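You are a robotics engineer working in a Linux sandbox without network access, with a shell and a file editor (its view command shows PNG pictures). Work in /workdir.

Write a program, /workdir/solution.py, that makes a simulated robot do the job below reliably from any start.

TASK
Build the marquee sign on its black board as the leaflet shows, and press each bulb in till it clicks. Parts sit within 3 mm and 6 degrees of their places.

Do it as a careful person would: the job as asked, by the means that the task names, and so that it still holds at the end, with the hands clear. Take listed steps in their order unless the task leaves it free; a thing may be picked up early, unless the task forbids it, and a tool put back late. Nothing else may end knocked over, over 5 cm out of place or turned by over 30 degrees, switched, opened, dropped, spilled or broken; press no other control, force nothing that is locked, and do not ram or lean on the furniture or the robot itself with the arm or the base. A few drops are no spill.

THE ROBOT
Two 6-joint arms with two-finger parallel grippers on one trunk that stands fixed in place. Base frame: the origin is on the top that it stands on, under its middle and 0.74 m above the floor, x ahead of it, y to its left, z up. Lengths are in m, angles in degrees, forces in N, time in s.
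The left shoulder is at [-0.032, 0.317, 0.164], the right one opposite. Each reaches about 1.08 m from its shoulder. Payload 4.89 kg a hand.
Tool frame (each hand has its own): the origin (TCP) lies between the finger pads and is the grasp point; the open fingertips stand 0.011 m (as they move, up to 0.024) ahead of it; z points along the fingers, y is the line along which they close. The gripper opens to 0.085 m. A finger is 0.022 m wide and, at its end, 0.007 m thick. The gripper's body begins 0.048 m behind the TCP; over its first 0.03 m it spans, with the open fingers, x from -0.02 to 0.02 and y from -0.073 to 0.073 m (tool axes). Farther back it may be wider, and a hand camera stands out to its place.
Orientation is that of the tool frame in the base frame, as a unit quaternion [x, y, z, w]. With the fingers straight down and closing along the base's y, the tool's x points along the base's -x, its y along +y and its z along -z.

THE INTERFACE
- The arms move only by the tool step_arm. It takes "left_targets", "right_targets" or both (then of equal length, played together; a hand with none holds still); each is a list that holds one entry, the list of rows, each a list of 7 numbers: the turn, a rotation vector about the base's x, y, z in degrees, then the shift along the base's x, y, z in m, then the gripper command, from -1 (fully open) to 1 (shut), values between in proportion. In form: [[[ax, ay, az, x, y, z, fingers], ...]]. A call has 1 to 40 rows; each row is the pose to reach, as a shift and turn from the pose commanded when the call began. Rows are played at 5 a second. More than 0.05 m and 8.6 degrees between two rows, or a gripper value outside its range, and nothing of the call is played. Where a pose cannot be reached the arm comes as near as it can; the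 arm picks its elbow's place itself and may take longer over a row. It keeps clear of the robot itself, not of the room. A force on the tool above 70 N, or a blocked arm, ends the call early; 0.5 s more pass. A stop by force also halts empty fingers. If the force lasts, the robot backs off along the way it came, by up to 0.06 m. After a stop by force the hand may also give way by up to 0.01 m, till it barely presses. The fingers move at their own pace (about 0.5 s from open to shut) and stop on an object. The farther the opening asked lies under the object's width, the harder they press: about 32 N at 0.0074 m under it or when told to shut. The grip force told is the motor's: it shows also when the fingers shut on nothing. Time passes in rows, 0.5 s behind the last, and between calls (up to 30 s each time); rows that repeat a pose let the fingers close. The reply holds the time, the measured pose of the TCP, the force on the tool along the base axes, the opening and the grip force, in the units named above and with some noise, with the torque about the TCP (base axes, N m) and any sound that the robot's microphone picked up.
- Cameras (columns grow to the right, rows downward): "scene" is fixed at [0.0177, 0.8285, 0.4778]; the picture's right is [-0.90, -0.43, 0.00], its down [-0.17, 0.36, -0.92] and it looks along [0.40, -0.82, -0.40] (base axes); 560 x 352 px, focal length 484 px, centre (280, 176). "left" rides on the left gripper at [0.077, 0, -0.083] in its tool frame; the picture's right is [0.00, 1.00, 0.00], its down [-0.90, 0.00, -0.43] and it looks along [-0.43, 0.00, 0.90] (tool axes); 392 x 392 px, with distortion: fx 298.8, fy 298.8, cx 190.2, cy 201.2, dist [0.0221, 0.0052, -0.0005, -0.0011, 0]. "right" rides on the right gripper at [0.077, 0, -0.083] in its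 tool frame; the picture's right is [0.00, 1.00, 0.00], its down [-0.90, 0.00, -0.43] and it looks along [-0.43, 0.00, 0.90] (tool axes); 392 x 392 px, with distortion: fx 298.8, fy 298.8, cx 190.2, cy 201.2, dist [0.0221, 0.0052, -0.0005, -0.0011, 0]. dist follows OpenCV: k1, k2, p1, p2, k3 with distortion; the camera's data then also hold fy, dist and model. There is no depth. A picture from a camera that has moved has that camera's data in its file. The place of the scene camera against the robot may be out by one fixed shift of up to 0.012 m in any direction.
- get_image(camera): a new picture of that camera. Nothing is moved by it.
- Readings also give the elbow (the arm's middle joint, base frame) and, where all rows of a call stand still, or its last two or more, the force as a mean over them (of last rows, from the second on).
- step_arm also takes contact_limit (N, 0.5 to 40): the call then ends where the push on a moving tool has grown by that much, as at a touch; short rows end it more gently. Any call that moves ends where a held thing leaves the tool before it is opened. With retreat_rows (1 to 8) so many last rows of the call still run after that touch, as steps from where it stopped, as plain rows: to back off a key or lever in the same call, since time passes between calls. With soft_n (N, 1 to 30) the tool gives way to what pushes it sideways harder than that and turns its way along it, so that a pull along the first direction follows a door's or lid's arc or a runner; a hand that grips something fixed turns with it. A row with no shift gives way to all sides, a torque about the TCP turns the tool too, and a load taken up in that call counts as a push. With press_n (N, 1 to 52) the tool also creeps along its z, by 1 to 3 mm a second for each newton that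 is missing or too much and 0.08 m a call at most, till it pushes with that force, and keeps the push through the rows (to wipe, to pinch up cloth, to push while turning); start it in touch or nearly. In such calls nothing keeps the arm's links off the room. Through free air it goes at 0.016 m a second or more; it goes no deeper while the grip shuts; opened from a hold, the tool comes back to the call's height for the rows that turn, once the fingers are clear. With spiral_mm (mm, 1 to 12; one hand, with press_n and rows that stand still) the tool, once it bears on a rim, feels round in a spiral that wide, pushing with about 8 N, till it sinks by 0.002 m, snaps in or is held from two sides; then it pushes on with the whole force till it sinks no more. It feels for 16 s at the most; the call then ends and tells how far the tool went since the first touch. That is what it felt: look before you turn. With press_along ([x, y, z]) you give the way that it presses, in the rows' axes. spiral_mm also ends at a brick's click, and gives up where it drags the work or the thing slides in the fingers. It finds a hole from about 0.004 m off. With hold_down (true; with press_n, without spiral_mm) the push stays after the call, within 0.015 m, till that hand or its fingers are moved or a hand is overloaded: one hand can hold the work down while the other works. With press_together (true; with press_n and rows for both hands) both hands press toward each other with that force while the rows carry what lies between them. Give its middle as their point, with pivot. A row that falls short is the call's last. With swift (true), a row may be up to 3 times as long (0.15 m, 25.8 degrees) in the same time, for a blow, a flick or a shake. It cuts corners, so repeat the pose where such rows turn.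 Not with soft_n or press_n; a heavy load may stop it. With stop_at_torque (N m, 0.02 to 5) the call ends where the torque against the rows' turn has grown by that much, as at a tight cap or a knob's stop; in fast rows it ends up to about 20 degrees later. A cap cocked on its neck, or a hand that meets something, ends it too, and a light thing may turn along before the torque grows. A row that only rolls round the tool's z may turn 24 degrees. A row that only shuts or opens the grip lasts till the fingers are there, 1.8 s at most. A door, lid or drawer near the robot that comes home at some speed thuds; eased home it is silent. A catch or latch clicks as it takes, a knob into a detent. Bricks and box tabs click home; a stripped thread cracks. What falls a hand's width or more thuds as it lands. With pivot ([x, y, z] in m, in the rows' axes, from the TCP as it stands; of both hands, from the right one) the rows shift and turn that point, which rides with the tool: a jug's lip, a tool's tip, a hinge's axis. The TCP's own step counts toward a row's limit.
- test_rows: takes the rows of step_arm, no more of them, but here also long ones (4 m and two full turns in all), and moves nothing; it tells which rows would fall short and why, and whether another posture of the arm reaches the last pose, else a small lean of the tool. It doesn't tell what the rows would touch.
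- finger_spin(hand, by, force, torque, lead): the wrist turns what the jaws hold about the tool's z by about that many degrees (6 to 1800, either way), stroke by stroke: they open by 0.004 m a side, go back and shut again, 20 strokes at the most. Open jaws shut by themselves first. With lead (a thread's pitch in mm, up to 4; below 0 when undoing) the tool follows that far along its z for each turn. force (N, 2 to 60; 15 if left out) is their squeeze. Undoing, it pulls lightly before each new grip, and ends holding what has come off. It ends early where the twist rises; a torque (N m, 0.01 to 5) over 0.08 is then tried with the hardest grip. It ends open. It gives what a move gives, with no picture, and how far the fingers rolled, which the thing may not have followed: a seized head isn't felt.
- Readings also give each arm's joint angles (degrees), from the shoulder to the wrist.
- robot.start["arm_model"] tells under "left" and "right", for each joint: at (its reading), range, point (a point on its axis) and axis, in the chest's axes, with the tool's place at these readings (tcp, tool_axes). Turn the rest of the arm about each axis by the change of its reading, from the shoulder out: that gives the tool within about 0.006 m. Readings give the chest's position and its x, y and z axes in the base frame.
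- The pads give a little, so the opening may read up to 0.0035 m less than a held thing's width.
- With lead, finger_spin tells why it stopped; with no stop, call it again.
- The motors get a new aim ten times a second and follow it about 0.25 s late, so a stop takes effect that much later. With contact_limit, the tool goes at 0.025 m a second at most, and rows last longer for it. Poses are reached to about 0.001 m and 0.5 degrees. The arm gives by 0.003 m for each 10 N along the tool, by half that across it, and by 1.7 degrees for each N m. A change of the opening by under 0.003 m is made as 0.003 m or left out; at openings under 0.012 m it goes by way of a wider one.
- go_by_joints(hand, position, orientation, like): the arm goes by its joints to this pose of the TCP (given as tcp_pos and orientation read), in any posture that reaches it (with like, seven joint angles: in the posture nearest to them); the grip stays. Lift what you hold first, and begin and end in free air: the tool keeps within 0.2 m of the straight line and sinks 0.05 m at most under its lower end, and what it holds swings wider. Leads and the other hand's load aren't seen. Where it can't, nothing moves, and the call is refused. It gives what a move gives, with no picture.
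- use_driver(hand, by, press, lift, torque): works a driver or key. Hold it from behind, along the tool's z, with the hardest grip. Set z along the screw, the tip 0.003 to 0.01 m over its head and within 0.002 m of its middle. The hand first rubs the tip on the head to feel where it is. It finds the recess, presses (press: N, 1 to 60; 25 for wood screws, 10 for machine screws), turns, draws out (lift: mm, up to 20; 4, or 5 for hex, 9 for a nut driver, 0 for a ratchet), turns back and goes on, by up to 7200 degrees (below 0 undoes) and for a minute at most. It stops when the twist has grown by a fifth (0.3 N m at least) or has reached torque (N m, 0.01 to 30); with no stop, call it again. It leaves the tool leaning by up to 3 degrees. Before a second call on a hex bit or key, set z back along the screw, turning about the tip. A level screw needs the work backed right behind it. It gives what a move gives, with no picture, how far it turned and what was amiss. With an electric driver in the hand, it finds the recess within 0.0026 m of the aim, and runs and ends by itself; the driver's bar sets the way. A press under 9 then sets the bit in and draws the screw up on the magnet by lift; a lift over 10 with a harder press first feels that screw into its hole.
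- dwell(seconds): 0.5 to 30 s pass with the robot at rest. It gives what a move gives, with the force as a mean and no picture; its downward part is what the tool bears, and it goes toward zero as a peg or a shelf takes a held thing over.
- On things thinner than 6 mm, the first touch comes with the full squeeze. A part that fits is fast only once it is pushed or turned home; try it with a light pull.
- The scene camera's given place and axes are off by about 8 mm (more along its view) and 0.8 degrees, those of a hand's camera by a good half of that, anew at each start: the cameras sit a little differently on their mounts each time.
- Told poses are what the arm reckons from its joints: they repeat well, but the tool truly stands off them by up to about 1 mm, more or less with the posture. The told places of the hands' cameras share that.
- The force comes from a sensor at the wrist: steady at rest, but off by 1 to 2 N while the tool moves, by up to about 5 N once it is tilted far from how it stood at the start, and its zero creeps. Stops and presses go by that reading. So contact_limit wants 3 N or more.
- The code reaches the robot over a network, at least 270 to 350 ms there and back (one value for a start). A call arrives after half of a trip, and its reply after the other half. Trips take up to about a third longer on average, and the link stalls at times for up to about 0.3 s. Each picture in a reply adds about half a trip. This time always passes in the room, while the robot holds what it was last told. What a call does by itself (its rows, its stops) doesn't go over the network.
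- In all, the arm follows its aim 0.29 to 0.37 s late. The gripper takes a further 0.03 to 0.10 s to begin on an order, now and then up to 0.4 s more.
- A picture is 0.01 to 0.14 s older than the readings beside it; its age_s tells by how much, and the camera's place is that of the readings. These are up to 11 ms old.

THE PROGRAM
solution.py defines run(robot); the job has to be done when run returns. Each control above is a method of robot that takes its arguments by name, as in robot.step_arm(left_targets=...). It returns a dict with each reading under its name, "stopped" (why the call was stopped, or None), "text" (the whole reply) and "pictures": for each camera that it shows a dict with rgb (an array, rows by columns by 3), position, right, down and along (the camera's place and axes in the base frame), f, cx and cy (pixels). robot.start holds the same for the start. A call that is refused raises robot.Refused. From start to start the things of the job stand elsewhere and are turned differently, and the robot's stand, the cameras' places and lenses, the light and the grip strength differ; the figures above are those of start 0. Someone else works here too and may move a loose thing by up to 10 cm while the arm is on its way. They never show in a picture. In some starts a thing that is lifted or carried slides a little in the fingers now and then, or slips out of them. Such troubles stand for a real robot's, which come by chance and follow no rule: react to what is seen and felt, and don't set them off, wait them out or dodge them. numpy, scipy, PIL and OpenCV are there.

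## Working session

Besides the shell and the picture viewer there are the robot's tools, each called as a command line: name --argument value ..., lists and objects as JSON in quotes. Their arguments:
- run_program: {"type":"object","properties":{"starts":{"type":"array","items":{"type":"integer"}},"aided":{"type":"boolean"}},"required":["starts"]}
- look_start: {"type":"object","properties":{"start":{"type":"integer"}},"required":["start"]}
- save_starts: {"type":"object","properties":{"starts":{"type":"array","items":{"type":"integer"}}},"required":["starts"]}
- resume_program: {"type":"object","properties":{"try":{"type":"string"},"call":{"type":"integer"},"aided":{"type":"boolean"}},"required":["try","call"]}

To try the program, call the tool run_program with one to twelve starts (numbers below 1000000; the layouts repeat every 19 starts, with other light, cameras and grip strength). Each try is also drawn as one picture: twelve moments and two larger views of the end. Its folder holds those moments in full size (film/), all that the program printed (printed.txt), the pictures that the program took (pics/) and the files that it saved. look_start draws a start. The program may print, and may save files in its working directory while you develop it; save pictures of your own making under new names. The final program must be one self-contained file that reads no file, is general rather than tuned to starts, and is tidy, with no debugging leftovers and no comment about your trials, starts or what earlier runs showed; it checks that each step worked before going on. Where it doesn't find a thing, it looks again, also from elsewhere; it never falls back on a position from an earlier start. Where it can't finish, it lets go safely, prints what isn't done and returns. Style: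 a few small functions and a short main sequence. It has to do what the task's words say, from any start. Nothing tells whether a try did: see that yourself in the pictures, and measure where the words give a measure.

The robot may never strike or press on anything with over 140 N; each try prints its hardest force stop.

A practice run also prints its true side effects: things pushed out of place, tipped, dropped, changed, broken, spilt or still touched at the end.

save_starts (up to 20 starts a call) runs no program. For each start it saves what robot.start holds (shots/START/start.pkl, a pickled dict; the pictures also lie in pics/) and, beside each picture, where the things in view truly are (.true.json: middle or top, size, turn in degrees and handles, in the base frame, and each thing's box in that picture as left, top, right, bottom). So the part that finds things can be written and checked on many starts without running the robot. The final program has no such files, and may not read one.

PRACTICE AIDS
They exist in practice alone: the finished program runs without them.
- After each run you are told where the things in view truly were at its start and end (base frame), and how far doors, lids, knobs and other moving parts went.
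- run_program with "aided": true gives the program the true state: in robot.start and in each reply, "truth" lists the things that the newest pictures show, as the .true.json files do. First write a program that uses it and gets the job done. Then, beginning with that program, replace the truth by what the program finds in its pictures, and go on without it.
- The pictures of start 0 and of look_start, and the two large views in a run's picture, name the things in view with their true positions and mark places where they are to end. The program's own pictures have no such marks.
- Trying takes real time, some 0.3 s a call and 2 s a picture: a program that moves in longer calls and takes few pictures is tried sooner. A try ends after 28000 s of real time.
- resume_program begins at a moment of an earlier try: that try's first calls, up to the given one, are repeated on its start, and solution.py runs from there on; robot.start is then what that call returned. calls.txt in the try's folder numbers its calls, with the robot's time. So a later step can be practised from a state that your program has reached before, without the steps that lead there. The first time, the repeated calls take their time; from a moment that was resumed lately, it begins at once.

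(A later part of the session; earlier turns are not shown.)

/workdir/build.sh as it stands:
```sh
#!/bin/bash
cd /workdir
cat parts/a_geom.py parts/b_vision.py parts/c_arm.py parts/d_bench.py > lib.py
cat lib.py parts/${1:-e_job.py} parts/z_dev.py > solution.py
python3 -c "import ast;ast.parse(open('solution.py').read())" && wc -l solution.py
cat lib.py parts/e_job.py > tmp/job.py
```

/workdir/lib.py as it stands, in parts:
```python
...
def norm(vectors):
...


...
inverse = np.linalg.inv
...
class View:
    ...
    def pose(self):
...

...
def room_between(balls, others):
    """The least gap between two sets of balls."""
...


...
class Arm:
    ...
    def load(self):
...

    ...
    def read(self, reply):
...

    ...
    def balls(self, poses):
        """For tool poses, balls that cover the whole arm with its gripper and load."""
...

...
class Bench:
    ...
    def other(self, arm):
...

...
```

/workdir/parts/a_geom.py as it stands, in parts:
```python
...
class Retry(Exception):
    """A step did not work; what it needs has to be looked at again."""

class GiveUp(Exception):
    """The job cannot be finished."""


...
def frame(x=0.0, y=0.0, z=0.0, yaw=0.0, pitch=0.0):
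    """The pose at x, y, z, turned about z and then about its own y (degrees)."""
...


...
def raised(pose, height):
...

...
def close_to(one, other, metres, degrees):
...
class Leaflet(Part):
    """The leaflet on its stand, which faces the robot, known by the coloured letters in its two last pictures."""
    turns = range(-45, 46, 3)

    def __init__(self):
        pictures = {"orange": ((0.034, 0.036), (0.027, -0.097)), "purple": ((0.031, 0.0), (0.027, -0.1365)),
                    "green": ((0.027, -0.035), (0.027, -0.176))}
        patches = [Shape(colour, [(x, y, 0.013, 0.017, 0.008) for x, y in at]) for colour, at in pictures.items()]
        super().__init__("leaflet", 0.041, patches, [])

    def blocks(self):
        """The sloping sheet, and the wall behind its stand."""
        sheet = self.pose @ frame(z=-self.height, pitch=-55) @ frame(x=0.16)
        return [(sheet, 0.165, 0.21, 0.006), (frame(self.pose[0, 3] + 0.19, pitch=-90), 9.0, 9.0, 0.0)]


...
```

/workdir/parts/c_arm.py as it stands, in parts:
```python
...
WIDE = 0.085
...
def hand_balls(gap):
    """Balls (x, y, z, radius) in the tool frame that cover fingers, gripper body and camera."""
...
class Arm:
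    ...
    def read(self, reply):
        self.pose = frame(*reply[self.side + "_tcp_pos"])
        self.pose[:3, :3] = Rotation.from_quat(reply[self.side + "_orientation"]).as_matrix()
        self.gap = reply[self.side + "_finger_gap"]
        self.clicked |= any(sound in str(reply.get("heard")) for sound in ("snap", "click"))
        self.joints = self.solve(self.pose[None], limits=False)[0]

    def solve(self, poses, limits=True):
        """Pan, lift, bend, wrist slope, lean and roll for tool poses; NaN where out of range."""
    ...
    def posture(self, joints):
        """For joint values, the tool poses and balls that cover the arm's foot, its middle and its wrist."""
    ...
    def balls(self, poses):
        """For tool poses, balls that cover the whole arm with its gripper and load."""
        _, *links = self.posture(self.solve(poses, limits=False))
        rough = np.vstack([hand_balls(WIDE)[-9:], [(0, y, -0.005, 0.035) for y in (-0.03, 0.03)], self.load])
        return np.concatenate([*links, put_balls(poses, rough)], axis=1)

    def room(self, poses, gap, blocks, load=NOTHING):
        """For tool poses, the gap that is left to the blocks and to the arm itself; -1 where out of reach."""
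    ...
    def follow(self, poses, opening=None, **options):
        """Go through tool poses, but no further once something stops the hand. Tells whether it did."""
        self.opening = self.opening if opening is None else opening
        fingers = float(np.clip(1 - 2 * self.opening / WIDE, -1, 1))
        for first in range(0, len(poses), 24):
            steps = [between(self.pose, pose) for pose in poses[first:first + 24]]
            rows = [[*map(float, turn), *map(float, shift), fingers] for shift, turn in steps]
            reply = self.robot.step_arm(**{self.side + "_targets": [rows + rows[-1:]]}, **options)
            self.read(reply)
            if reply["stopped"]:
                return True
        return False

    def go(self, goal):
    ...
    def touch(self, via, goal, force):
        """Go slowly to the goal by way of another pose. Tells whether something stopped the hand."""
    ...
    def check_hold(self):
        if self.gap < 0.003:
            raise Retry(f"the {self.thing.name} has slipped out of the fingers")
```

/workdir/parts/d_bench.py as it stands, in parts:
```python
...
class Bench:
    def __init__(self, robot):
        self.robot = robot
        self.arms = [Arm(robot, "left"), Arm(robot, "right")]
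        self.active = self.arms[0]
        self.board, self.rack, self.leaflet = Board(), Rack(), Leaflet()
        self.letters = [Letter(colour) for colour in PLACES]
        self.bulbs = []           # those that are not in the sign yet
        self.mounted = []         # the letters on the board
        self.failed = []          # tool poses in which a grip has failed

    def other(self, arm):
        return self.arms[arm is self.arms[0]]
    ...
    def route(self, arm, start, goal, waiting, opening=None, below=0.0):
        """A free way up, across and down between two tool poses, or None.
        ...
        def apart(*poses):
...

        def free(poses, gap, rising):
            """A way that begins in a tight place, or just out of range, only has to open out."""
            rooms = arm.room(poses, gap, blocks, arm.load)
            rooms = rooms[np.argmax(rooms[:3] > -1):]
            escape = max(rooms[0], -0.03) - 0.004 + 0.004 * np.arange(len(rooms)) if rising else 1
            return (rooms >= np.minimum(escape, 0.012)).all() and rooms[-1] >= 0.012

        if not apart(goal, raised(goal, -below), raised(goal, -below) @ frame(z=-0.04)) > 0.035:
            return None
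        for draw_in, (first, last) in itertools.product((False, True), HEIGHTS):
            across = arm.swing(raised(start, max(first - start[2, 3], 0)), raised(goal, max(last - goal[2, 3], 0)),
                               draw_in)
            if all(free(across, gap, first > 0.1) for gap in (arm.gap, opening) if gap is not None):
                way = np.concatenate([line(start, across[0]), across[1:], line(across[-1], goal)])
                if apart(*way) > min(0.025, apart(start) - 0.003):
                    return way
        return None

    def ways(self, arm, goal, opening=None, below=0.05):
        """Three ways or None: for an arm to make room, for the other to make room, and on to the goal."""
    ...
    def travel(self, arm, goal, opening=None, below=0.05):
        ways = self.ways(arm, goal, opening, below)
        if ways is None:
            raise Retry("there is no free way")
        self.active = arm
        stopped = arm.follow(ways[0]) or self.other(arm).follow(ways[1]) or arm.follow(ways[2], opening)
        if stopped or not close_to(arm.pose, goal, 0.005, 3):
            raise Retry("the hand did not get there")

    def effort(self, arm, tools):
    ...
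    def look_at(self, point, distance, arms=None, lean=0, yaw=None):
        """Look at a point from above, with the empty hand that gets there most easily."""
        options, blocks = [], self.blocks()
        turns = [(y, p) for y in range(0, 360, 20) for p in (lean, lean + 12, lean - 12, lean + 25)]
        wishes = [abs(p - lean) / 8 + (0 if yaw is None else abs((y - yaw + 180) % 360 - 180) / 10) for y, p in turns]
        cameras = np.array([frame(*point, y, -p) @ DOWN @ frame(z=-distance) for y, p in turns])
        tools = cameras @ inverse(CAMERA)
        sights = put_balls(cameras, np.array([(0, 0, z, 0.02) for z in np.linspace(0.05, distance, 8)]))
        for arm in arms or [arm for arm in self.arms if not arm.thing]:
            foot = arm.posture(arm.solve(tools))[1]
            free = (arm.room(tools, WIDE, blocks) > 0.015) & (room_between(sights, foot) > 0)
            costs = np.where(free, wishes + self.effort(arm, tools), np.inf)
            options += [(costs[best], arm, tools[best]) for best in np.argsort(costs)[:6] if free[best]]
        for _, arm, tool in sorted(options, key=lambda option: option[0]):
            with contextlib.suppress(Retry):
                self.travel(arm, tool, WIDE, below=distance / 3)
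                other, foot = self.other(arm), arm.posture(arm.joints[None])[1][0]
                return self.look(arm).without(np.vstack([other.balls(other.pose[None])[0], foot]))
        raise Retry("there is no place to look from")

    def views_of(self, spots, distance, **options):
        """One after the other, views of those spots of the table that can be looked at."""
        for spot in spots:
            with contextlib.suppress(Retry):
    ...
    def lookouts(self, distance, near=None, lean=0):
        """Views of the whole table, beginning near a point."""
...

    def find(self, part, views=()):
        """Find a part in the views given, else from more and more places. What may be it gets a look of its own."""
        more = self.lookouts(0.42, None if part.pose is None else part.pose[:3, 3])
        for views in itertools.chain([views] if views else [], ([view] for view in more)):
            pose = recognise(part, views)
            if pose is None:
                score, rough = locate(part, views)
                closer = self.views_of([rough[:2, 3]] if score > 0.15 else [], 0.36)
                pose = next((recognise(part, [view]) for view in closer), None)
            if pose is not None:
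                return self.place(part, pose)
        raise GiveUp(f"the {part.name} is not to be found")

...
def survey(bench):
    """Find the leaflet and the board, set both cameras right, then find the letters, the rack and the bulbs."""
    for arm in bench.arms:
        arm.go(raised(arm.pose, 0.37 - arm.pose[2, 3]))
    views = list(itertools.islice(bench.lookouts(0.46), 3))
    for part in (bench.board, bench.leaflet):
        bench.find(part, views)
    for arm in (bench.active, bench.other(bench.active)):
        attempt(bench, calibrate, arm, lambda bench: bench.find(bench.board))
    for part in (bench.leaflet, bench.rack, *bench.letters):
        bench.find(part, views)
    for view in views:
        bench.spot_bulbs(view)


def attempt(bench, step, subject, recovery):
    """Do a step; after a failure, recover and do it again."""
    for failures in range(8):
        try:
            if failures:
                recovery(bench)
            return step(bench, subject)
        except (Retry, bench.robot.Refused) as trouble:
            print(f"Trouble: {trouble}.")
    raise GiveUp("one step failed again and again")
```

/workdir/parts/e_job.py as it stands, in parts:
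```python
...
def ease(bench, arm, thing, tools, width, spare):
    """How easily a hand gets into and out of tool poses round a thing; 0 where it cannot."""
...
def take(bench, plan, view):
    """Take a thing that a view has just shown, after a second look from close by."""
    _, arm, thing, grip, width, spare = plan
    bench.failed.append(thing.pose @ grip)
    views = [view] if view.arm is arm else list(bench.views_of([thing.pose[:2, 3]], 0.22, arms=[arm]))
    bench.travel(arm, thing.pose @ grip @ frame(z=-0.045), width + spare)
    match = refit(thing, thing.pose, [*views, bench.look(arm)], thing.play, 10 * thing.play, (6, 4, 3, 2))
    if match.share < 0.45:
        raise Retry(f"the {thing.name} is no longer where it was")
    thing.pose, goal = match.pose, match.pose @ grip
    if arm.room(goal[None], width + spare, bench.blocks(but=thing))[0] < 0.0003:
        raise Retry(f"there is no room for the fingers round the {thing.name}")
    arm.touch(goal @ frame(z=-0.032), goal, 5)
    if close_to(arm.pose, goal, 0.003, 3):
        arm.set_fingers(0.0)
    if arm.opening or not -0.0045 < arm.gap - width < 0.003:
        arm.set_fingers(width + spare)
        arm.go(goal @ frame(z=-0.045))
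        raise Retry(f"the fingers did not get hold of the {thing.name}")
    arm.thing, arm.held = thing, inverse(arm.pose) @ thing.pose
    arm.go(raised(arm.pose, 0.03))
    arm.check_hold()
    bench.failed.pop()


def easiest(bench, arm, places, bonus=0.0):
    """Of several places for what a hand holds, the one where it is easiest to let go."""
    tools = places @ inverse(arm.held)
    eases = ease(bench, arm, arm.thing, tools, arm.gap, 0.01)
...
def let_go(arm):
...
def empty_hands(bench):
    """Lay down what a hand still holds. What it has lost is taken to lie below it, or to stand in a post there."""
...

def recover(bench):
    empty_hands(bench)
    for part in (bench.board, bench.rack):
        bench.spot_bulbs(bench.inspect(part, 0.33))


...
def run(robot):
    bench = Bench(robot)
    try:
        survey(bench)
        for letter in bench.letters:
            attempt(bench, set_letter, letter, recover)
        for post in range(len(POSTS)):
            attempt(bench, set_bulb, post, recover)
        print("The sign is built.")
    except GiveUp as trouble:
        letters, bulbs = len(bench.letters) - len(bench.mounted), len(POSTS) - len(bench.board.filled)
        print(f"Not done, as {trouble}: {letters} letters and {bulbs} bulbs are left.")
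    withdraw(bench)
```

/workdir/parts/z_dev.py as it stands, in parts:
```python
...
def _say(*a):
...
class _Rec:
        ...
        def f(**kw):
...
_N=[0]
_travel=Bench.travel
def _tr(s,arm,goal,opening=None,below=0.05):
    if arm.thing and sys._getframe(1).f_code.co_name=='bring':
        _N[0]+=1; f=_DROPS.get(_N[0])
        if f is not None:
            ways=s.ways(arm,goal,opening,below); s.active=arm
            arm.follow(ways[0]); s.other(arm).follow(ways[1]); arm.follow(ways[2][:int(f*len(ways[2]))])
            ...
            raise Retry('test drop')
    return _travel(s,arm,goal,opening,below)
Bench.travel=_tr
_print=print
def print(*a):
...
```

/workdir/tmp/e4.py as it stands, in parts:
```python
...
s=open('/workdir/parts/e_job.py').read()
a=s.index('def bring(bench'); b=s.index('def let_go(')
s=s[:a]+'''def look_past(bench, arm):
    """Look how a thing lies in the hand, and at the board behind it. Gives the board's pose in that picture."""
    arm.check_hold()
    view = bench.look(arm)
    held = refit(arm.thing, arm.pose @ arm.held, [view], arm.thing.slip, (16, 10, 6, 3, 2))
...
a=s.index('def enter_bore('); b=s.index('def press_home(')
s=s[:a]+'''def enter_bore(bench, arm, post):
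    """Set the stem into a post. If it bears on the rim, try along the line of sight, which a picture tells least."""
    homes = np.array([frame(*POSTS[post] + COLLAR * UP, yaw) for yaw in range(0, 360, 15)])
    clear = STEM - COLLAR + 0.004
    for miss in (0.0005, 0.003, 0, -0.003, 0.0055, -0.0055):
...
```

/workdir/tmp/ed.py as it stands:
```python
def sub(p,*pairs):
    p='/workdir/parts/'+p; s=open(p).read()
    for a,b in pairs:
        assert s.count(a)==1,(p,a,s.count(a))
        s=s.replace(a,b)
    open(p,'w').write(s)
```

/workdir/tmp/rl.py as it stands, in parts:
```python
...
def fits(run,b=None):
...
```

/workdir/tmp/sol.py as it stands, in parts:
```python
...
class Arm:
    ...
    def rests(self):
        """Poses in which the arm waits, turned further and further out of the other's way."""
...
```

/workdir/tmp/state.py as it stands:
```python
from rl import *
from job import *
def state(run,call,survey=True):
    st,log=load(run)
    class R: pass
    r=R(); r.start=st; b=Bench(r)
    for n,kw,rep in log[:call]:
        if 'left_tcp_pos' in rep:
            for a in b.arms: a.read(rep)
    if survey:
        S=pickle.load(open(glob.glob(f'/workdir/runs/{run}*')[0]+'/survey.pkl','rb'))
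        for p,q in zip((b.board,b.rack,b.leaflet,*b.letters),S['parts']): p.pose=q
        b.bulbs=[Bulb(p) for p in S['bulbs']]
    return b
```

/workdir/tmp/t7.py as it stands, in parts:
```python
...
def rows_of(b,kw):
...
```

```bash
cd /workdir/tmp; cat > t13.py <<'E'
from state import *
import io,contextlib as C
sys.argv=['', '024_start142','0']
exec(open('t7.py').read())
for c in (377,379,381,383,388,393,398):
    b=state(run,c); a,P,op=rows_of(b,log[c][1]); o=b.other(a)
    print(c,(room_between(a.balls(P),o.balls(o.pose[None])[0])*1e3).round())
    if c==383:
        A=a.balls(P)[7]; O=o.balls(o.pose[None])[0]
        D=norm(A[:,None,:3]-O[None,:,:3])-A[:,None,3]-O[None,:,3]; i,j=np.unravel_index(D.argmin(),D.shape); print(i,j,A[i],O[j],len(A))
        print(log[c][2]['text'][-500:])
E
python3 t13.py
```

```text
377 [273. 242. 210. 179. 147. 117.  86.  60.  41.  33.  40.  47.  50.  67.  92.  90.  93.  93.  93.]
379 [ 93.  93.  86.  69.  62.  64.  67.  70.  86. 110. 139. 171. 208. 223. 223. 223.]
381 [224. 195. 168. 143. 122. 105.  96.  97.  91.  88. 100. 109. 103. 107. 107. 107.]
383 [107.  92.  87.  68.  41.  29.  37.  27.  33.  49.  75. 105. 141. 178. 214. 252. 290. 325. 358. 385. 414. 442. 467. 481. 481.]
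45 19 [ 0.1367 -0.2084  0.5126  0.043 ] [ 0.171  -0.3218  0.5464  0.053 ] 60
: [0.574, 0.819, -0.003, 0.0]
right_contact_force: [0.0, -0.1, 0.3]
right_moment: [0.04, 0.04, -0.01]
right_finger_gap: 0.0852
right_grip_force: 0.1
right_joint angles: [-69.9, -8.0, 0.0, 100.2, 92.3, 90.3, 0.2]
right_elbow: [0.0462, -0.3619, 0.5849]
left joints allow a turn about the tool's z of: [100.0, -240.0]
chest position: [0.0, 0.0, 0.1638]
chest axes: [[1.0, 0.0, 0.0], [0.0, 1.0, 0.0], [0.0, 0.0, 1.0]]
hardest press of base, trunk or arm so far: 56 N
stops so far: 7, the hardest at 108 N
388 [108.  93.  89.  69.  41.  30.  38.  29.  35.  50.  76. 109. 141. 179. 217. 252. 290. 328. 359. 388. 414. 442. 469. 482. 482.]
393 [108.  92.  88.  68.  42.  30.  37.  28.  34.  49.  76. 108. 141. 179. 217. 252. 290. 328. 359. 388. 414. 442. 469. 482. 482.]
398 [107.  92.  88.  68.  40.  30.  38.  29.  35.  50.  76. 109. 144. 179. 217. 255. 290. 328. 361. 388. 416. 442. 469. 482. 482.]
```

```bash
cd /workdir/tmp; cat > ed9.py <<'E'
from ed import sub
sub('a_geom.py',
('''class GiveUp(Exception):''','''class NoWay(Retry):
    """An arm cannot get to a pose; another pose may do."""


class GiveUp(Exception):'''),
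('''    turns = range(-45, 46, 3)''','''    turns = range(-44, 45, 2)'''),
('''        sheet = self.pose @ frame(z=-self.height, pitch=-55) @ frame(x=0.16)
        return [(sheet, 0.165, 0.21, 0.006), (frame''','''        sheet = self.pose @ frame(z=-self.height, pitch=-62) @ frame(x=0.15)
        return [(sheet, 0.155, 0.213, 0.008), (frame'''))
sub('c_arm.py',
('''        self.gap = reply[self.side + "_finger_gap"]
''','''        self.gap, self.force = reply[self.side + "_finger_gap"], norm(reply[self.side + "_contact_force"])
'''),
('''        for first in range(0, len(poses), 24):
''','''        for first in range(0, len(poses), 24):
            if not close_to(self.pose, poses[first], 0.05, 8.6):
                raise NoWay("the arm fell short of its way")
'''),
('''        if self.gap < 0.003:
            raise Retry(f"the {self.thing.name} has slipped''','''        if self.thing and self.gap < 0.003:
            raise Retry(f"the {self.thing.name} has slipped'''))
sub('d_bench.py',
('frame(z=-0.04)) > 0.035:','frame(z=-0.04)) > 0.038:'),
('min(0.025, apart(start) - 0.003)','min(0.033, apart(start) - 0.003)'),
('''            raise Retry("there is no free way")''','''            raise NoWay("there is no free way")'''),
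('''        if stopped or not close_to(arm.pose, goal, 0.005, 3):
            raise Retry("the hand did not get there")
''','''        arm.check_hold()
        if stopped or max(hand.force for hand in self.arms) > 15:
            self.leaflet.pose = None      # it stands highest, so it may have been hit and moved
            raise Retry("a hand met something on its way")
        if not close_to(arm.pose, goal, 0.005, 3):
            raise NoWay("the hand did not get there")
'''),
('''            with contextlib.suppress(Retry):
                self.travel(arm, tool''','''            with contextlib.suppress(NoWay):
                self.travel(arm, tool'''),
('''raise Retry("there is no place to look from")''','''raise NoWay("there is no place to look from")'''),
('''            with contextlib.suppress(Retry):
                yield''','''            with contextlib.suppress(NoWay):
                yield'''),
('''    def find(self, part, views=()):''','''    def overview(self):
        return list(itertools.islice(self.lookouts(0.46), 3))

    def find(self, part, views=()):'''),
('''    views = list(itertools.islice(bench.lookouts(0.46), 3))
''','''    views = bench.overview()
'''))
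sub('e_job.py',
('''def recover(bench):
    empty_hands(bench)
''','''def recover(bench):
    if bench.leaflet.pose is None:
        bench.find(bench.leaflet, bench.overview())
    empty_hands(bench)
'''),
('''    with contextlib.suppress(Retry):
        empty_hands(bench)
    for arm in (bench.active, bench.other(bench.active)):
        if arm.thing:
            arm.touch(arm.pose, raised(arm.pose, -arm.pose[2, 3]), 4)
            let_go(arm)
        with contextlib.suppress(Retry):
            bench.travel(arm, arm.rests[0], WIDE)
''','''    anyway = contextlib.suppress(Retry, bench.robot.Refused)
    with anyway:
        empty_hands(bench)
    for arm in (bench.active, bench.other(bench.active)):
        with anyway:
            if arm.thing:
                arm.touch(arm.pose, raised(arm.pose, -arm.pose[2, 3]), 4)
                let_go(arm)
            arm.go(raised(arm.pose, max(0.15 - arm.pose[2, 3], 0)))
            bench.travel(arm, arm.rests[0], WIDE)
'''),
('''    except GiveUp as trouble:''','''    except (GiveUp, Retry, robot.Refused) as trouble:'''))
E
python3 ed9.py; cd ..; ./build.sh; grep -n "lambda bench: bench.find(bench.board)" parts/d_bench.py
```

```text
1440 solution.py
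236:        attempt(bench, calibrate, arm, lambda bench: bench.find(bench.board))
```

```bash
cd /workdir/tmp; cat > ed9.py <<'E'
from ed import sub
sub('e_job.py',
('''    if bench.leaflet.pose is None:
        bench.find(bench.leaflet, bench.overview())
''',''))
sub('d_bench.py',
('''            if failures:
                recovery(bench)
''','''            if bench.leaflet.pose is None:
                bench.find(bench.leaflet, bench.overview())
            if failures:
                recovery(bench)
'''))
sub('z_dev.py',
('''    return _travel(s,arm,goal,opening,below)
''','''    _travel(s,arm,goal,opening,below); _N[1]+=1
    if _N[1] in _BUMPS:
        _say('FAKE BUMP',sys._getframe(1).f_code.co_name); s.leaflet.pose=None; raise Retry('test bump')
'''),
('_N=[0]','_N=[0,0]\n_BUMPS={6,21,22,41,58,75}'))
E
python3 ed9.py; cd ..; ./build.sh
```

```text
1443 solution.py
```

run_program --starts '[142]'

```text
start 142: the program ran to its end; ended at 438 s after 142 calls; force stops 0; side effects: marquee o1 on the floor; picture: runs/026_start142/film.png
truly, at the start (base frame, m): marquee board middle [0.27, 0.131, 0.019], turned 13.0 degrees; marquee letter middle [0.406, 0.392, 0.021], turned -82.0 degrees; marquee letter middle [0.231, 0.404, 0.021], turned 142.0 degrees; marquee letter middle [0.416, 0.568, 0.021], turned -78.0 degrees; globe bulb middle [0.305, -0.066, 0.011], turned 86.0 degrees; globe bulb middle [0.264, -0.184, 0.027], turned -90.0 degrees; globe bulb middle [0.207, -0.279, 0.011], turned 53.0 degrees; globe bulb middle [0.355, -0.071, 0.011], turned 40.0 degrees; globe bulb middle [0.322, -0.184, 0.027], turned -90.0 degrees; globe bulb middle [0.475, -0.29, 0.011], turned 83.0 degrees; globe bulb middle [0.473, -0.045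, 0.011], turned 23.0 degrees; globe bulb middle [0.214, -0.102, 0.011], turned 161.0 degrees; globe bulb middle [0.32, -0.287, 0.011], turned 93.0 degrees; globe bulb middle [0.438, -0.126, 0.027], turned -90.0 degrees; globe bulb middle [0.523, -0.206, 0.011], turned -20.0 degrees; globe bulb middle [0.438, -0.242, 0.027], turned -90.0 degrees
truly, at the end (base frame, m): marquee board middle [0.27, 0.131, 0.019], turned 13.0 degrees; marquee letter middle [0.163, 0.107, 0.026], turned 13.0 degrees; marquee letter middle [0.416, 0.568, 0.021], turned -77.0 degrees; globe bulb middle [0.305, -0.066, 0.011], turned 86.0 degrees; globe bulb middle [0.264, -0.184, 0.027], turned -90.0 degrees; globe bulb middle [0.207, -0.279, 0.011], turned 53.0 degrees; globe bulb middle [0.355, -0.071, 0.011], turned 40.0 degrees; globe bulb middle [0.322, -0.184, 0.027], turned -90.0 degrees; globe bulb middle [0.475, -0.29, 0.011], turned 83.0 degrees; globe bulb middle [0.473, -0.045, 0.011], turned 23.0 degrees; globe bulb middle [0.214, -0.102, 0.011], turned 161.0 degrees; globe bulb middle [0.32, -0.287, 0.011], turned 93.0 degrees; globe bulb middle [0.438, -0.126, 0.027], turned -90.0 degrees; globe bulb middle [0.523, -0.206, 0.011], turned -20.0 degrees; globe bulb middle [0.438, -0.242, 0.027], turned -90.0 degrees; marquee parts board middle [0.321, 0.443, 0.006], turned -82.0 degrees
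[14] Trouble: test bump.
[45] Trouble: test bump.
[46] Trouble: test bump.
[65] Trouble: the orange letter has slipped out of the fingers.
[106] Trouble: test bump.
[117] Trouble: there is no room to put the purple letter.
[118] Trouble: there is no room to put the purple letter.
[119] Trouble: there is no room to put the purple letter.
[120] Trouble: there is no room to put the purple letter.
[121] Trouble: there is no room to put the purple letter.
[122] Trouble: there is no room to put the purple letter.
[123] Trouble: there is no room to put the purple letter.
[123] Not done, as one step failed again and again: 2 letters and 12 bulbs are left.
cpu 51 calls 142 pics 41
```

```bash
cd /workdir/tmp; sed -n '12,200p' ../runs/026_start142/trace.txt | cut -c1-190; python3 calls.py 026_start142 98 142 | cut -c1-200
```

```text
[40] find purple letter [0.2303 0.4054 0.0248] [141.7  -0.8  -0.2]
[42] find green letter [0.4162 0.5697 0.0242] [-78.  -10.8  -1.8]
[42] survey bulbs 10 upright 4
[44]    track orange letter share 0.73 n 218 moved [-0.5 -0.2 -0.7] [0.7 2.  0.4]
[44] take orange letter left ease 0.0053 w 0.0250 sp 0.012 at [0.4063 0.3919 0.0286] [-82.1   1.5   0.3] known 10
[45] FAKE BUMP take
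[45] Trouble: test bump.
[46] FAKE BUMP look_at
[46] Trouble: test bump.
[52] find leaflet [0.527 0.06  0.041] [0. 0. 0.]
[52] recover 
[55]    track board share 0.97 n 633 moved [ 1.   1.3 -0. ] [ 0.  -0.  -0.3]
[57]    track rack share 1.00 n 206 moved [ 0.3  1.7 -0.6] [ 0.  -0.  -0.3]
[59]    track orange letter share 0.77 n 218 moved [-0.2 -0.2  0.3] [-0.   0.2 -0. ]
[59] take orange letter left ease 0.0053 w 0.0250 sp 0.012 at [0.4061 0.3917 0.0289] [-82.1   1.5   0.1] known 12
[61]    take orange letter share 0.73 n 167 moved [0.1 0.3 0.3] [-1.  -0.   0.1]
[65]    stop: stopped in row 6 (left hand): the held thing left the tool; the commanded pose is now the measured one | heard None
[65] Trouble: the orange letter has slipped out of the fingers.
[65] recover 
[67]    track board share 0.95 n 598 moved [-1.  -1.3  0. ] [ 0.  -0.   0.3]
[69]    track rack share 1.00 n 206 moved [-0.   0.2 -0.4] [ 0. -0.  0.]
[71]    track orange letter share 0.04 n 218 moved [-4.8  2.1 -1.8] [-4.2  3.4 -0.7]
[73] find orange letter [0.4031 0.3706 0.0281] [-77.   -0.9   1.6]
[75]    track orange letter share 0.76 n 218 moved [ 0.1 -0.2  0.4] [1.4 1.9 0.2]
[75] take orange letter left ease 0.0053 w 0.0250 sp 0.012 at [0.4032 0.3704 0.0285] [-76.9   0.9   0. ] known 12
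[78]    take orange letter share 0.79 n 155 moved [-0.1  0.1  0.3] [-0.5 -0.2  0. ]
[84]    look_past orange letter share 0.61 n 107 moved [-0.  -0.2  0.1] [-0.2  0.1  0.4]
[84]    look_past board share 0.85 n 60 moved [-0.1 -0.3 -0.1] [ 0.1  0.  -0. ]
[86]    look_past orange letter share 0.64 n 107 moved [ 0.   0.1 -0. ] [ 0.  -0.1 -0.2]
[86]    look_past board share 0.77 n 48 moved [ 0.1 -0.3 -0.4] [ 0.   0.  -0.1]
[87] let_go [0.1625 0.1068 0.0338] [12.4  0.2  0. ] gap 0.0248
[91]    track orange letter share 0.58 n 218 moved [-0.3  1.   2.6] [-1.9  0.2 -0.1]
[91]    track board share 0.98 n 397 moved [-0.2 -0.1 -0.2] [ 0.  0. -0.]
[93]    track purple letter share 0.94 n 191 moved [ 0.5 -1.   2.7] [ 0.1 -1.   0. ]
[93] take purple letter right ease 0.0041 w 0.0290 sp 0.012 at [0.2308 0.4044 0.0275] [141.8  -0.1  -0.9] known 12
[102]    take purple letter share 0.88 n 160 moved [1.3 1.5 1.7] [-0.8  0.5 -0.1]
[106] FAKE BUMP bring
[106] Trouble: test bump.
[116] find leaflet [0.527 0.06  0.041] [0. 0. 0.]
[116] recover 
[117] lay_down right
[117] Trouble: there is no room to put the purple letter.
[117] recover 
[118] lay_down right
[118] Trouble: there is no room to put the purple letter.
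[118] recover 
[119] lay_down right
[119] Trouble: there is no room to put the purple letter.
[119] recover 
[120] lay_down right
[120] Trouble: there is no room to put the purple letter.
[120] recover 
[121] lay_down right
[121] Trouble: there is no room to put the purple letter.
[121] recover 
[122] lay_down right
[122] Trouble: there is no room to put the purple letter.
[122] recover 
[123] lay_down right
[123] Trouble: there is no room to put the purple letter.
[123] Not done, as one step failed again and again: 2 letters and 12 bulbs are left.
[124] lay_down right
[137] let_go [-0.318  -0.6871 -0.0097] [-75.8   0.1   0.4] gap 0.0287
[138]    stop:  | heard thud
98 left 9 [  0.2309   0.1154 -24.8215  -0.0166  -0.1951  -0.0001  -1.    ] {} -> 293.2 [0.4922, 0.286, 0.3287] F [0.3, 0.4, 0.2] M [-0.07, 0.04, 0.02] gap 0.0848 0.0  
99 right 25 [ 0.1673 -0.1219 76.7176 -0.346   0.6434 -0.0335  0.0353] {} -> 299.3 [0.1626, 0.1622, 0.2955] F [-0.5, 0.3, 0.5] M [-0.02, -0.09, 0.0] gap 0.0411 0.0  
100 right 11 [ 0.8061 -0.292  -0.1917  0.0943  0.2206 -0.2137  0.0353] {} -> 302.5 [0.2566, 0.3826, 0.081] F [0.2, -0.3, 1.2] M [0.06, 0.04, -0.01] gap 0.0411 0.1  
101 pic right []
102 right 17 [-1.0501  0.7252 -0.2142  0.0019  0.0023 -0.0424  0.0353] {'contact_limit': 5} -> 307.5 [0.2586, 0.3853, 0.0393] F [0.1, 0.4, 0.3] M [-0.05, 0.03, 0.0] gap 0.0411 0.0  
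103 right 4 [0. 0. 0. 0. 0. 0. 1.] {} -> 309.4 [0.2586, 0.3853, 0.0394] F [0.1, 0.6, 0.7] M [-0.12, -0.04, 0.0] gap 0.0287 34.1  
104 right 2 [0.   0.   0.   0.   0.   0.03 1.  ] {} -> 310.8 [0.2584, 0.3851, 0.069] F [-0.1, 0.4, -0.3] M [-0.04, -0.02, -0.01] gap 0.0287 33.8  
105 right 11 [ 0.1176 -0.172  50.9268  0.0441 -0.2466  0.0262  1.    ] {} -> 314.2 [0.3025, 0.1381, 0.0951] F [-0.2, 0.0, -0.1] M [0.04, -0.02, -0.02] gap 0.0287 33.6  
106 left 7 [ 0.1382 25.2708  0.0872 -0.0784  0.014   0.0432 -1.    ] {} -> 316.6 [0.414, 0.2997, 0.372] F [0.2, -1.5, 0.1] M [0.19, 0.02, -0.02] gap 0.0848 0.1  
107 pic left []
108 right 25 [  -0.1949   -0.3526 -115.2122    0.225    -0.565     0.2376    1.    ] {} -> 323.3 [0.5276, -0.4271, 0.3329] F [-0.8, 0.6, -0.8] M [-0.08, -0.09, 0.0] gap 0.0287 34.3  
109 right 4 [  0.4482  -0.0994 -12.1424  -0.0189  -0.0543  -0.0039   1.    ] {} -> 325.3 [0.5094, -0.4811, 0.3289] F [-1.0, 0.5, 0.3] M [-0.05, -0.12, 0.0] gap 0.0287 34.3  
110 left 12 [ 0.0612  0.3181 -0.2488  0.0198 -0.2997 -0.0001 -1.    ] {} -> 328.6 [0.4334, -0.0001, 0.3716] F [0.1, -1.6, 0.1] M [0.2, 0.0, -0.03] gap 0.0848 0.1  
111 pic left []
112 right 25 [  -0.333    -0.0218 -110.7487   -0.6648   -0.3374    0.0001    1.    ] {} -> 335.2 [-0.156, -0.8182, 0.3289] F [-0.6, -0.3, -0.1] M [0.09, -0.05, 0.0] gap 0.0287 34.1  
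113 right 9 [  0.1433  -0.216  -30.4112  -0.1713   0.1635   0.0001   1.    ] {} -> 338.0 [-0.3272, -0.6548, 0.329] F [-0.5, 0.1, -0.4] M [0.05, -0.06, 0.01] gap 0.0287 34.2  
114 left 13 [  0.0015 -24.9054   0.3463  -0.1715  -0.2999  -0.0184  -1.    ] {} -> 341.6 [0.262, -0.2997, 0.3533] F [-0.2, -0.5, 0.6] M [0.08, -0.01, 0.01] gap 0.0848 0.0  
115 pic left []
116 right 2 [0.   0.   0.   0.   0.   0.03 1.  ] {} -> 345.1 [-0.327, -0.6549, 0.3595] F [-1.0, 0.1, -0.4] M [0.02, -0.13, -0.02] gap 0.0287 33.7  
117 right 2 [0.   0.   0.   0.   0.   0.03 1.  ] {} -> 346.7 [-0.3266, -0.655, 0.3893] F [-0.9, 0.1, -0.8] M [0.03, -0.1, -0.02] gap 0.0287 34.0  
118 right 2 [0.   0.   0.   0.   0.   0.03 1.  ] {} -> 348.2 [-0.3267, -0.6549, 0.4194] F [-0.4, -0.2, -0.4] M [0.07, -0.04, -0.02] gap 0.0287 33.7  
119 right 2 [0.   0.   0.   0.   0.   0.03 1.  ] {} -> 349.8 [-0.3267, -0.6548, 0.4493] F [-0.7, 0.1, -0.5] M [0.04, -0.09, -0.02] gap 0.0287 34.8  
120 right 2 [0.   0.   0.   0.   0.   0.03 1.  ] {} -> 351.4 [-0.3267, -0.6548, 0.4792] F [-0.2, 1.0, -0.6] M [-0.09, -0.01, 0.0] gap 0.0287 34.1  
121 right 2 [0.   0.   0.   0.   0.   0.03 1.  ] {} -> 352.9 [-0.3268, -0.6547, 0.5091] F [-0.4, 0.4, -0.2] M [-0.03, -0.05, -0.01] gap 0.0287 33.8  
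122 right 2 [0.   0.   0.   0.   0.   0.03 1.  ] {} -> 354.6 [-0.3268, -0.6547, 0.5393] F [-0.2, -0.1, -0.5] M [0.04, -0.02, 0.0] gap 0.0287 34.2  
123 right 2 [0.   0.   0.   0.   0.   0.03 1.  ] {} -> 356.1 [-0.3266, -0.6548, 0.5691] F [-0.8, 0.1, -0.5] M [0.04, -0.1, -0.02] gap 0.0287 34.2  
124 left 2 [ 0.  0.  0.  0.  0.  0. -1.] {} -> 357.7 [0.262, -0.2997, 0.3534] F [0.1, -0.4, 0.4] M [0.06, 0.02, 0.01] gap 0.0848 0.1  
125 left 25 [-0.1606 -0.4706 22.9083  0.2746  0.7362 -0.0136 -1.    ] {} -> 363.7 [0.5365, 0.4361, 0.3394] F [0.6, -0.2, 0.1] M [0.04, 0.08, 0.0] gap 0.0848 0.1  
126 left 4 [ 0.0248 -0.1119  1.5709 -0.0278  0.0453 -0.0104 -1.    ] {} -> 365.5 [0.509, 0.4818, 0.3295] F [0.7, -0.1, 0.7] M [0.01, 0.09, 0.0] gap 0.0848 0.0  
127 right 25 [ 0.      0.      0.      0.      0.     -0.0574  1.    ] {'contact_limit': 4} -> 371.5 [-0.3274, -0.6549, 0.5115] F [0.2, -0.5, 0.2] M [0.12, 0.05, 0.01] gap 0.0287 33.7  
128 right 25 [ 0.      0.      0.      0.0008  0.0001 -0.0597  1.    ] {'contact_limit': 4} -> 377.5 [-0.3267, -0.6544, 0.4522] F [-0.6, -0.3, 0.6] M [0.09, -0.07, 0.01] gap 0.0287 33.5  
129 right 25 [ 0.      0.      0.      0.0001 -0.0004 -0.0603  1.    ] {'contact_limit': 4} -> 383.5 [-0.3265, -0.6554, 0.3921] F [0.0, 0.1, 0.3] M [0.04, 0.03, 0.01] gap 0.0287 34.0  
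130 right 25 [ 0.      0.      0.     -0.0001  0.0006 -0.0601  1.    ] {'contact_limit': 4} -> 389.4 [-0.3267, -0.6546, 0.3316] F [0.2, 0.4, 0.7] M [0.0, 0.04, 0.01] gap 0.0287 33.9  
131 right 25 [ 0.      0.      0.      0.0001 -0.0002 -0.0595  1.    ] {'contact_limit': 4} -> 395.5 [-0.3265, -0.6548, 0.2724] F [0.0, -0.3, 0.0] M [0.1, 0.01, 0.01] gap 0.0287 33.8  
132 right 25 [ 0.      0.      0.     -0.0001  0.     -0.0602  1.    ] {'contact_limit': 4} -> 401.4 [-0.3266, -0.6547, 0.2121] F [-0.5, -0.7, 0.6] M [0.14, -0.04, 0.0] gap 0.0287 33.8  
133 right 25 [ 0.      0.      0.      0.     -0.0001 -0.0598  1.    ] {'contact_limit': 4} -> 407.5 [-0.3265, -0.6552, 0.1523] F [-0.2, 0.2, 0.7] M [0.04, -0.03, 0.01] gap 0.0287 34.0  
134 right 25 [ 0.      0.      0.     -0.0001  0.0004 -0.0599  1.    ] {'contact_limit': 4} -> 413.4 [-0.3264, -0.6547, 0.0927] F [-0.4, -0.1, 0.1] M [0.08, -0.05, 0.01] gap 0.0287 33.7  
135 right 25 [ 0.      0.      0.     -0.0002 -0.0001 -0.0603  1.    ] {'contact_limit': 4} -> 419.4 [-0.3267, -0.6547, 0.0318] F [0.0, -0.7, 0.1] M [0.16, 0.01, 0.01] gap 0.0287 33.5  
136 right 14 [ 0.      0.      0.      0.0001 -0.0001 -0.0318  1.    ] {'contact_limit': 4} -> 423.2 [-0.3266, -0.6547, 0.0005] F [-0.6, -0.3, 0.2] M [0.09, -0.07, 0.01] gap 0.0287 33.9  
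137 right 4 [0.     0.     0.     0.     0.     0.     0.0894] {} -> 425.3 [-0.3266, -0.6547, 0.0005] F [-0.4, -0.2, 0.8] M [0.08, -0.05, 0.01] gap 0.0388 0.2  thud
138 right 2 [ 0.      0.      0.     -0.0001 -0.      0.035   0.0894] {} -> 426.6 [-0.326, -0.6543, 0.0351] F [-0.4, -0.2, 0.6] M [0.04, -0.05, 0.0] gap 0.0388 0.0  
139 right 4 [0.     0.     0.     0.     0.     0.1149 0.0894] {} -> 428.4 [-0.3265, -0.6547, 0.1502] F [-0.2, -0.7, 0.4] M [0.13, -0.03, -0.01] gap 0.0388 0.1  
140 right 25 [ -0.0891   0.0496 107.7754   0.7325  -0.0692   0.1353  -1.    ] {} -> 435.0 [0.4062, -0.7232, 0.2855] F [-0.6, -0.8, 0.6] M [0.13, -0.09, 0.0] gap 0.0852 0.0  
141 right 10 [-0.0632  0.2521 33.4096  0.1025  0.2418  0.0435 -1.    ] {} -> 437.9 [0.5086, -0.4821, 0.3291] F [-0.4, -0.4, 0.8] M [0.09, -0.06, 0.01] gap 0.0852 0.1  
```

View /workdir/runs/026_start142/film.png

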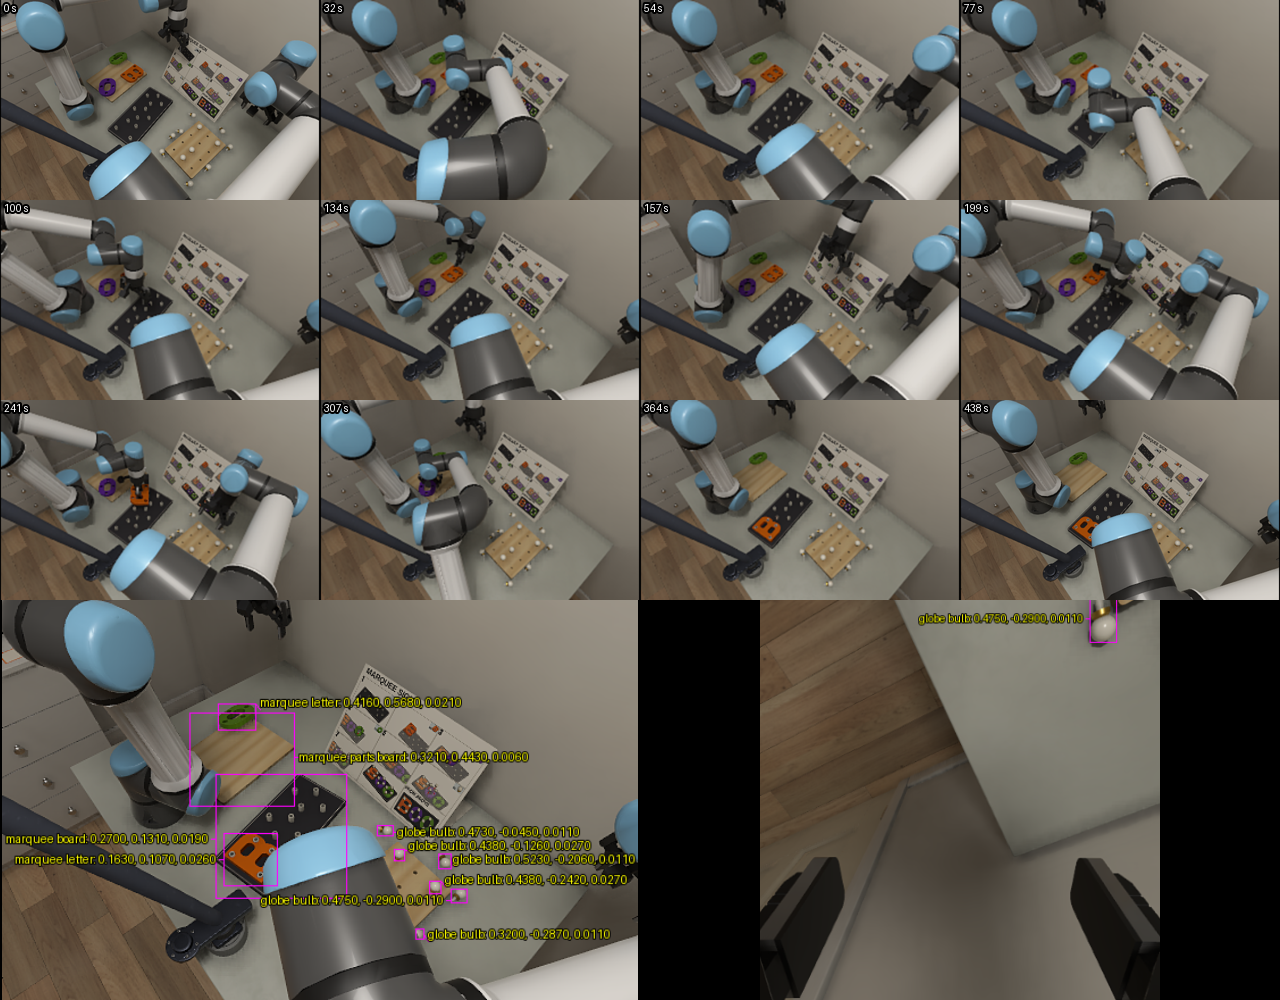

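```bash
cd /workdir/tmp; cat > ed9.py <<'E'
from ed import sub
sub('d_bench.py',
('''            if bench.leaflet.pose is None:
                bench.find(bench.leaflet, bench.overview())
''',''),
('''            self.leaflet.pose = None      # it stands highest, so it may have been hit and moved
''','''            self.bumped = True
'''),
('''        self.failed = []          # tool poses in which a grip has failed
''','''        self.failed = []          # tool poses in which a grip has failed
        self.bumped = False       # whether a hand may have moved the leaflet, which stands highest
'''))
sub('e_job.py',
('''def recover(bench):
    empty_hands(bench)
''','''def recover(bench):
    empty_hands(bench)
    if bench.bumped:
        bench.leaflet.pose = None
        bench.find(bench.leaflet, bench.overview())
        bench.bumped = False
'''),
('''            if arm.thing:
                arm.touch(arm.pose, raised(arm.pose, -arm.pose[2, 3]), 4)
                let_go(arm)
''','''            if arm.thing and arm.touch(arm.pose, raised(arm.pose, -arm.pose[2, 3]), 4):
                let_go(arm)
'''),
('''            bench.travel(arm, arm.rests[0], WIDE)
''','''            bench.travel(arm, arm.rests[0])
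'''))
sub('z_dev.py',('s.leaflet.pose=None; raise','s.bumped=True; raise'))
E
python3 ed9.py; cd ..; ./build.sh; cd tmp; cat > t14.py <<'E'
from state import *
b=state('026_start142',104); a=b.arms[1]; L=b.letters[1]
F=[f for f in pickle.load(open('/workdir/runs/026_start142/fits.pkl','rb')) if f[1]=='take' and 'purple' in f[2]][0]
L.pose=F[4]; held=inverse(a.pose)@L.pose; b.letters[0].pose=b.board.pose@b.letters[0].homes[0]; b.mounted=[b.letters[0]]
st,log=load('026_start142')
for call in (106,117):
    for n,kw,rep in log[:call]:
        if 'left_tcp_pos' in rep:
            for x in b.arms: x.read(rep)
    a.thing,a.held=L,held
    tools=raised(L.pose[None],0.003)@inverse(held)
    print('ease',ease(b,a,L,tools,a.gap,0.01))
    goal=raised(tools[0],0.05); o=b.arms[0]
    print(b.ways(a,goal) is not None)
    for di,detour in enumerate((a.pose,a.rests[0])):
        for ri,rest in enumerate((o.pose,*o.rests)):
            legs=((a,detour,goal,rest,None,0.05),(o,o.pose,rest,detour),(a,a.pose,detour,o.pose))
            print(di,ri,[b.route(*l) is not None for l in legs])
E
python3 t14.py
```

```text
1445 solution.py
ease [0.0043]
False
0 0 [False, True, True]
0 1 [False, True, True]
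0 2 [False, True, True]
0 3 [False, True, True]
0 4 [False, False, True]
0 5 [False, True, True]
0 6 [False, True, True]
1 0 [False, True, True]
1 1 [False, True, True]
1 2 [False, True, True]
1 3 [False, True, True]
1 4 [False, True, True]
1 5 [False, True, True]
1 6 [False, True, True]
ease [0.004]
False
0 0 [False, True, True]
0 1 [False, True, True]
0 2 [False, True, True]
0 3 [False, True, True]
0 4 [False, True, True]
0 5 [False, True, True]
0 6 [False, True, True]
1 0 [False, True, False]
1 1 [False, True, False]
1 2 [False, False, False]
1 3 [False, True, False]
1 4 [False, True, False]
1 5 [False, False, False]
1 6 [False, False, False]
```

```bash
cd /workdir/tmp; cat >> t14.py <<'E'
print()
for rest in o.rests:
    O=o.balls(rest[None])[0]
    A=a.balls(np.array([goal,raised(goal,-0.05),raised(goal,-0.05)@frame(z=-0.04)]))
    print(room_between(A,O).round(3),room_between(A[:,:-30],O).round(3))
E
python3 t14.py | tail -6
```

```text
[0.003 0.002 0.001] [0.003 0.002 0.001]
[-0.042 -0.054 -0.046] [-0.042 -0.054 -0.046]
[0.035 0.035 0.035] [0.046 0.057 0.054]
[0.015 0.034 0.023] [0.015 0.034 0.023]
[-0.017  0.001 -0.016] [-0.017  0.001 -0.016]
[0.035 0.035 0.035] [0.066 0.068 0.067]
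```

```bash
cd /workdir/tmp; cat > ed9.py <<'E'
from ed import sub
sub('c_arm.py',
('''        """For tool poses, balls that cover the whole arm with its gripper and load."""
        _, *links = self.posture(self.solve(poses, limits=False))
        rough = np.vstack([hand_balls(WIDE)[-9:], [(0, y, -0.005, 0.035) for y in (-0.03, 0.03)], self.load])
''','''        """For tool poses, balls that cover the whole arm with its gripper, and the load, which needs less room."""
        _, *links = self.posture(self.solve(poses, limits=False))
        rough = np.vstack([hand_balls(WIDE)[-9:], [(0, y, -0.005, 0.035) for y in (-0.03, 0.03)],
                           self.load - (0, 0, 0, 0.02)])
'''))
E
python3 ed9.py; cd ..; ./build.sh; cd tmp; python3 t14.py | grep -v '\[.*,.*\]' | head -5
```

```text
1446 solution.py
ease [0.0043]
True
ease [0.004]
True
```

run_program --starts '[142]'

```text
start 142: the program ran to its end; ended at 1430 s after 487 calls; force stops 0; side effects: none; picture: runs/027_start142/film.png
truly, at the start (base frame, m): marquee board middle [0.27, 0.131, 0.019], turned 13.0 degrees; marquee letter middle [0.406, 0.392, 0.021], turned -82.0 degrees; marquee letter middle [0.231, 0.404, 0.021], turned 142.0 degrees; marquee letter middle [0.416, 0.568, 0.021], turned -78.0 degrees; globe bulb middle [0.305, -0.066, 0.011], turned 86.0 degrees; globe bulb middle [0.264, -0.184, 0.027], turned -90.0 degrees; globe bulb middle [0.207, -0.279, 0.011], turned 53.0 degrees; globe bulb middle [0.355, -0.071, 0.011], turned 40.0 degrees; globe bulb middle [0.322, -0.184, 0.027], turned -90.0 degrees; globe bulb middle [0.475, -0.29, 0.011], turned 83.0 degrees; globe bulb middle [0.473, -0.045, 0.011], turned 23.0 degrees; globe bulb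 middle [0.214, -0.102, 0.011], turned 161.0 degrees; globe bulb middle [0.32, -0.287, 0.011], turned 93.0 degrees; globe bulb middle [0.438, -0.126, 0.027], turned -90.0 degrees; globe bulb middle [0.523, -0.206, 0.011], turned -20.0 degrees; globe bulb middle [0.438, -0.242, 0.027], turned -90.0 degrees
truly, at the end (base frame, m): marquee board middle [0.27, 0.131, 0.019], turned 13.0 degrees; marquee letter middle [0.163, 0.107, 0.026], turned 13.0 degrees; marquee letter middle [0.27, 0.131, 0.026], turned -167.0 degrees; marquee letter middle [0.378, 0.155, 0.026], turned 12.0 degrees; globe bulb middle [0.388, 0.108, 0.046], turned 102.0 degrees; globe bulb middle [0.12, 0.146, 0.046], turned -89.0 degrees; globe bulb middle [0.345, 0.148, 0.046], turned 118.0 degrees; globe bulb middle [0.41, 0.162, 0.046], turned 132.0 degrees; globe bulb middle [0.14, 0.054, 0.046], turned -148.0 degrees; globe bulb middle [0.26, 0.178, 0.046], turned -164.0 degrees; globe bulb middle [0.281, 0.084, 0.046], turned 163.0 degrees; globe bulb middle [0.367, 0.202, 0.046], turned -137.0 degrees; globe bulb middle [0.303, 0.138, 0.046], turned -152.0 degrees; globe bulb middle [0.19, 0.141, 0.046], turned -26.0 degrees; globe bulb middle [0.237, 0.124, 0.046], turned -1.0 degrees; globe bulb middle [0.201, 0.088, 0.046], turned -135.0 degrees
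[14] Trouble: test bump.
[47] Trouble: the orange letter has slipped out of the fingers.
[52] Trouble: test bump.
[53] Trouble: test bump.
[119] Trouble: test bump.
[186] Trouble: test bump.
[259] Trouble: test bump.
[483] The sign is built.
cpu 178 calls 487 pics 127
```

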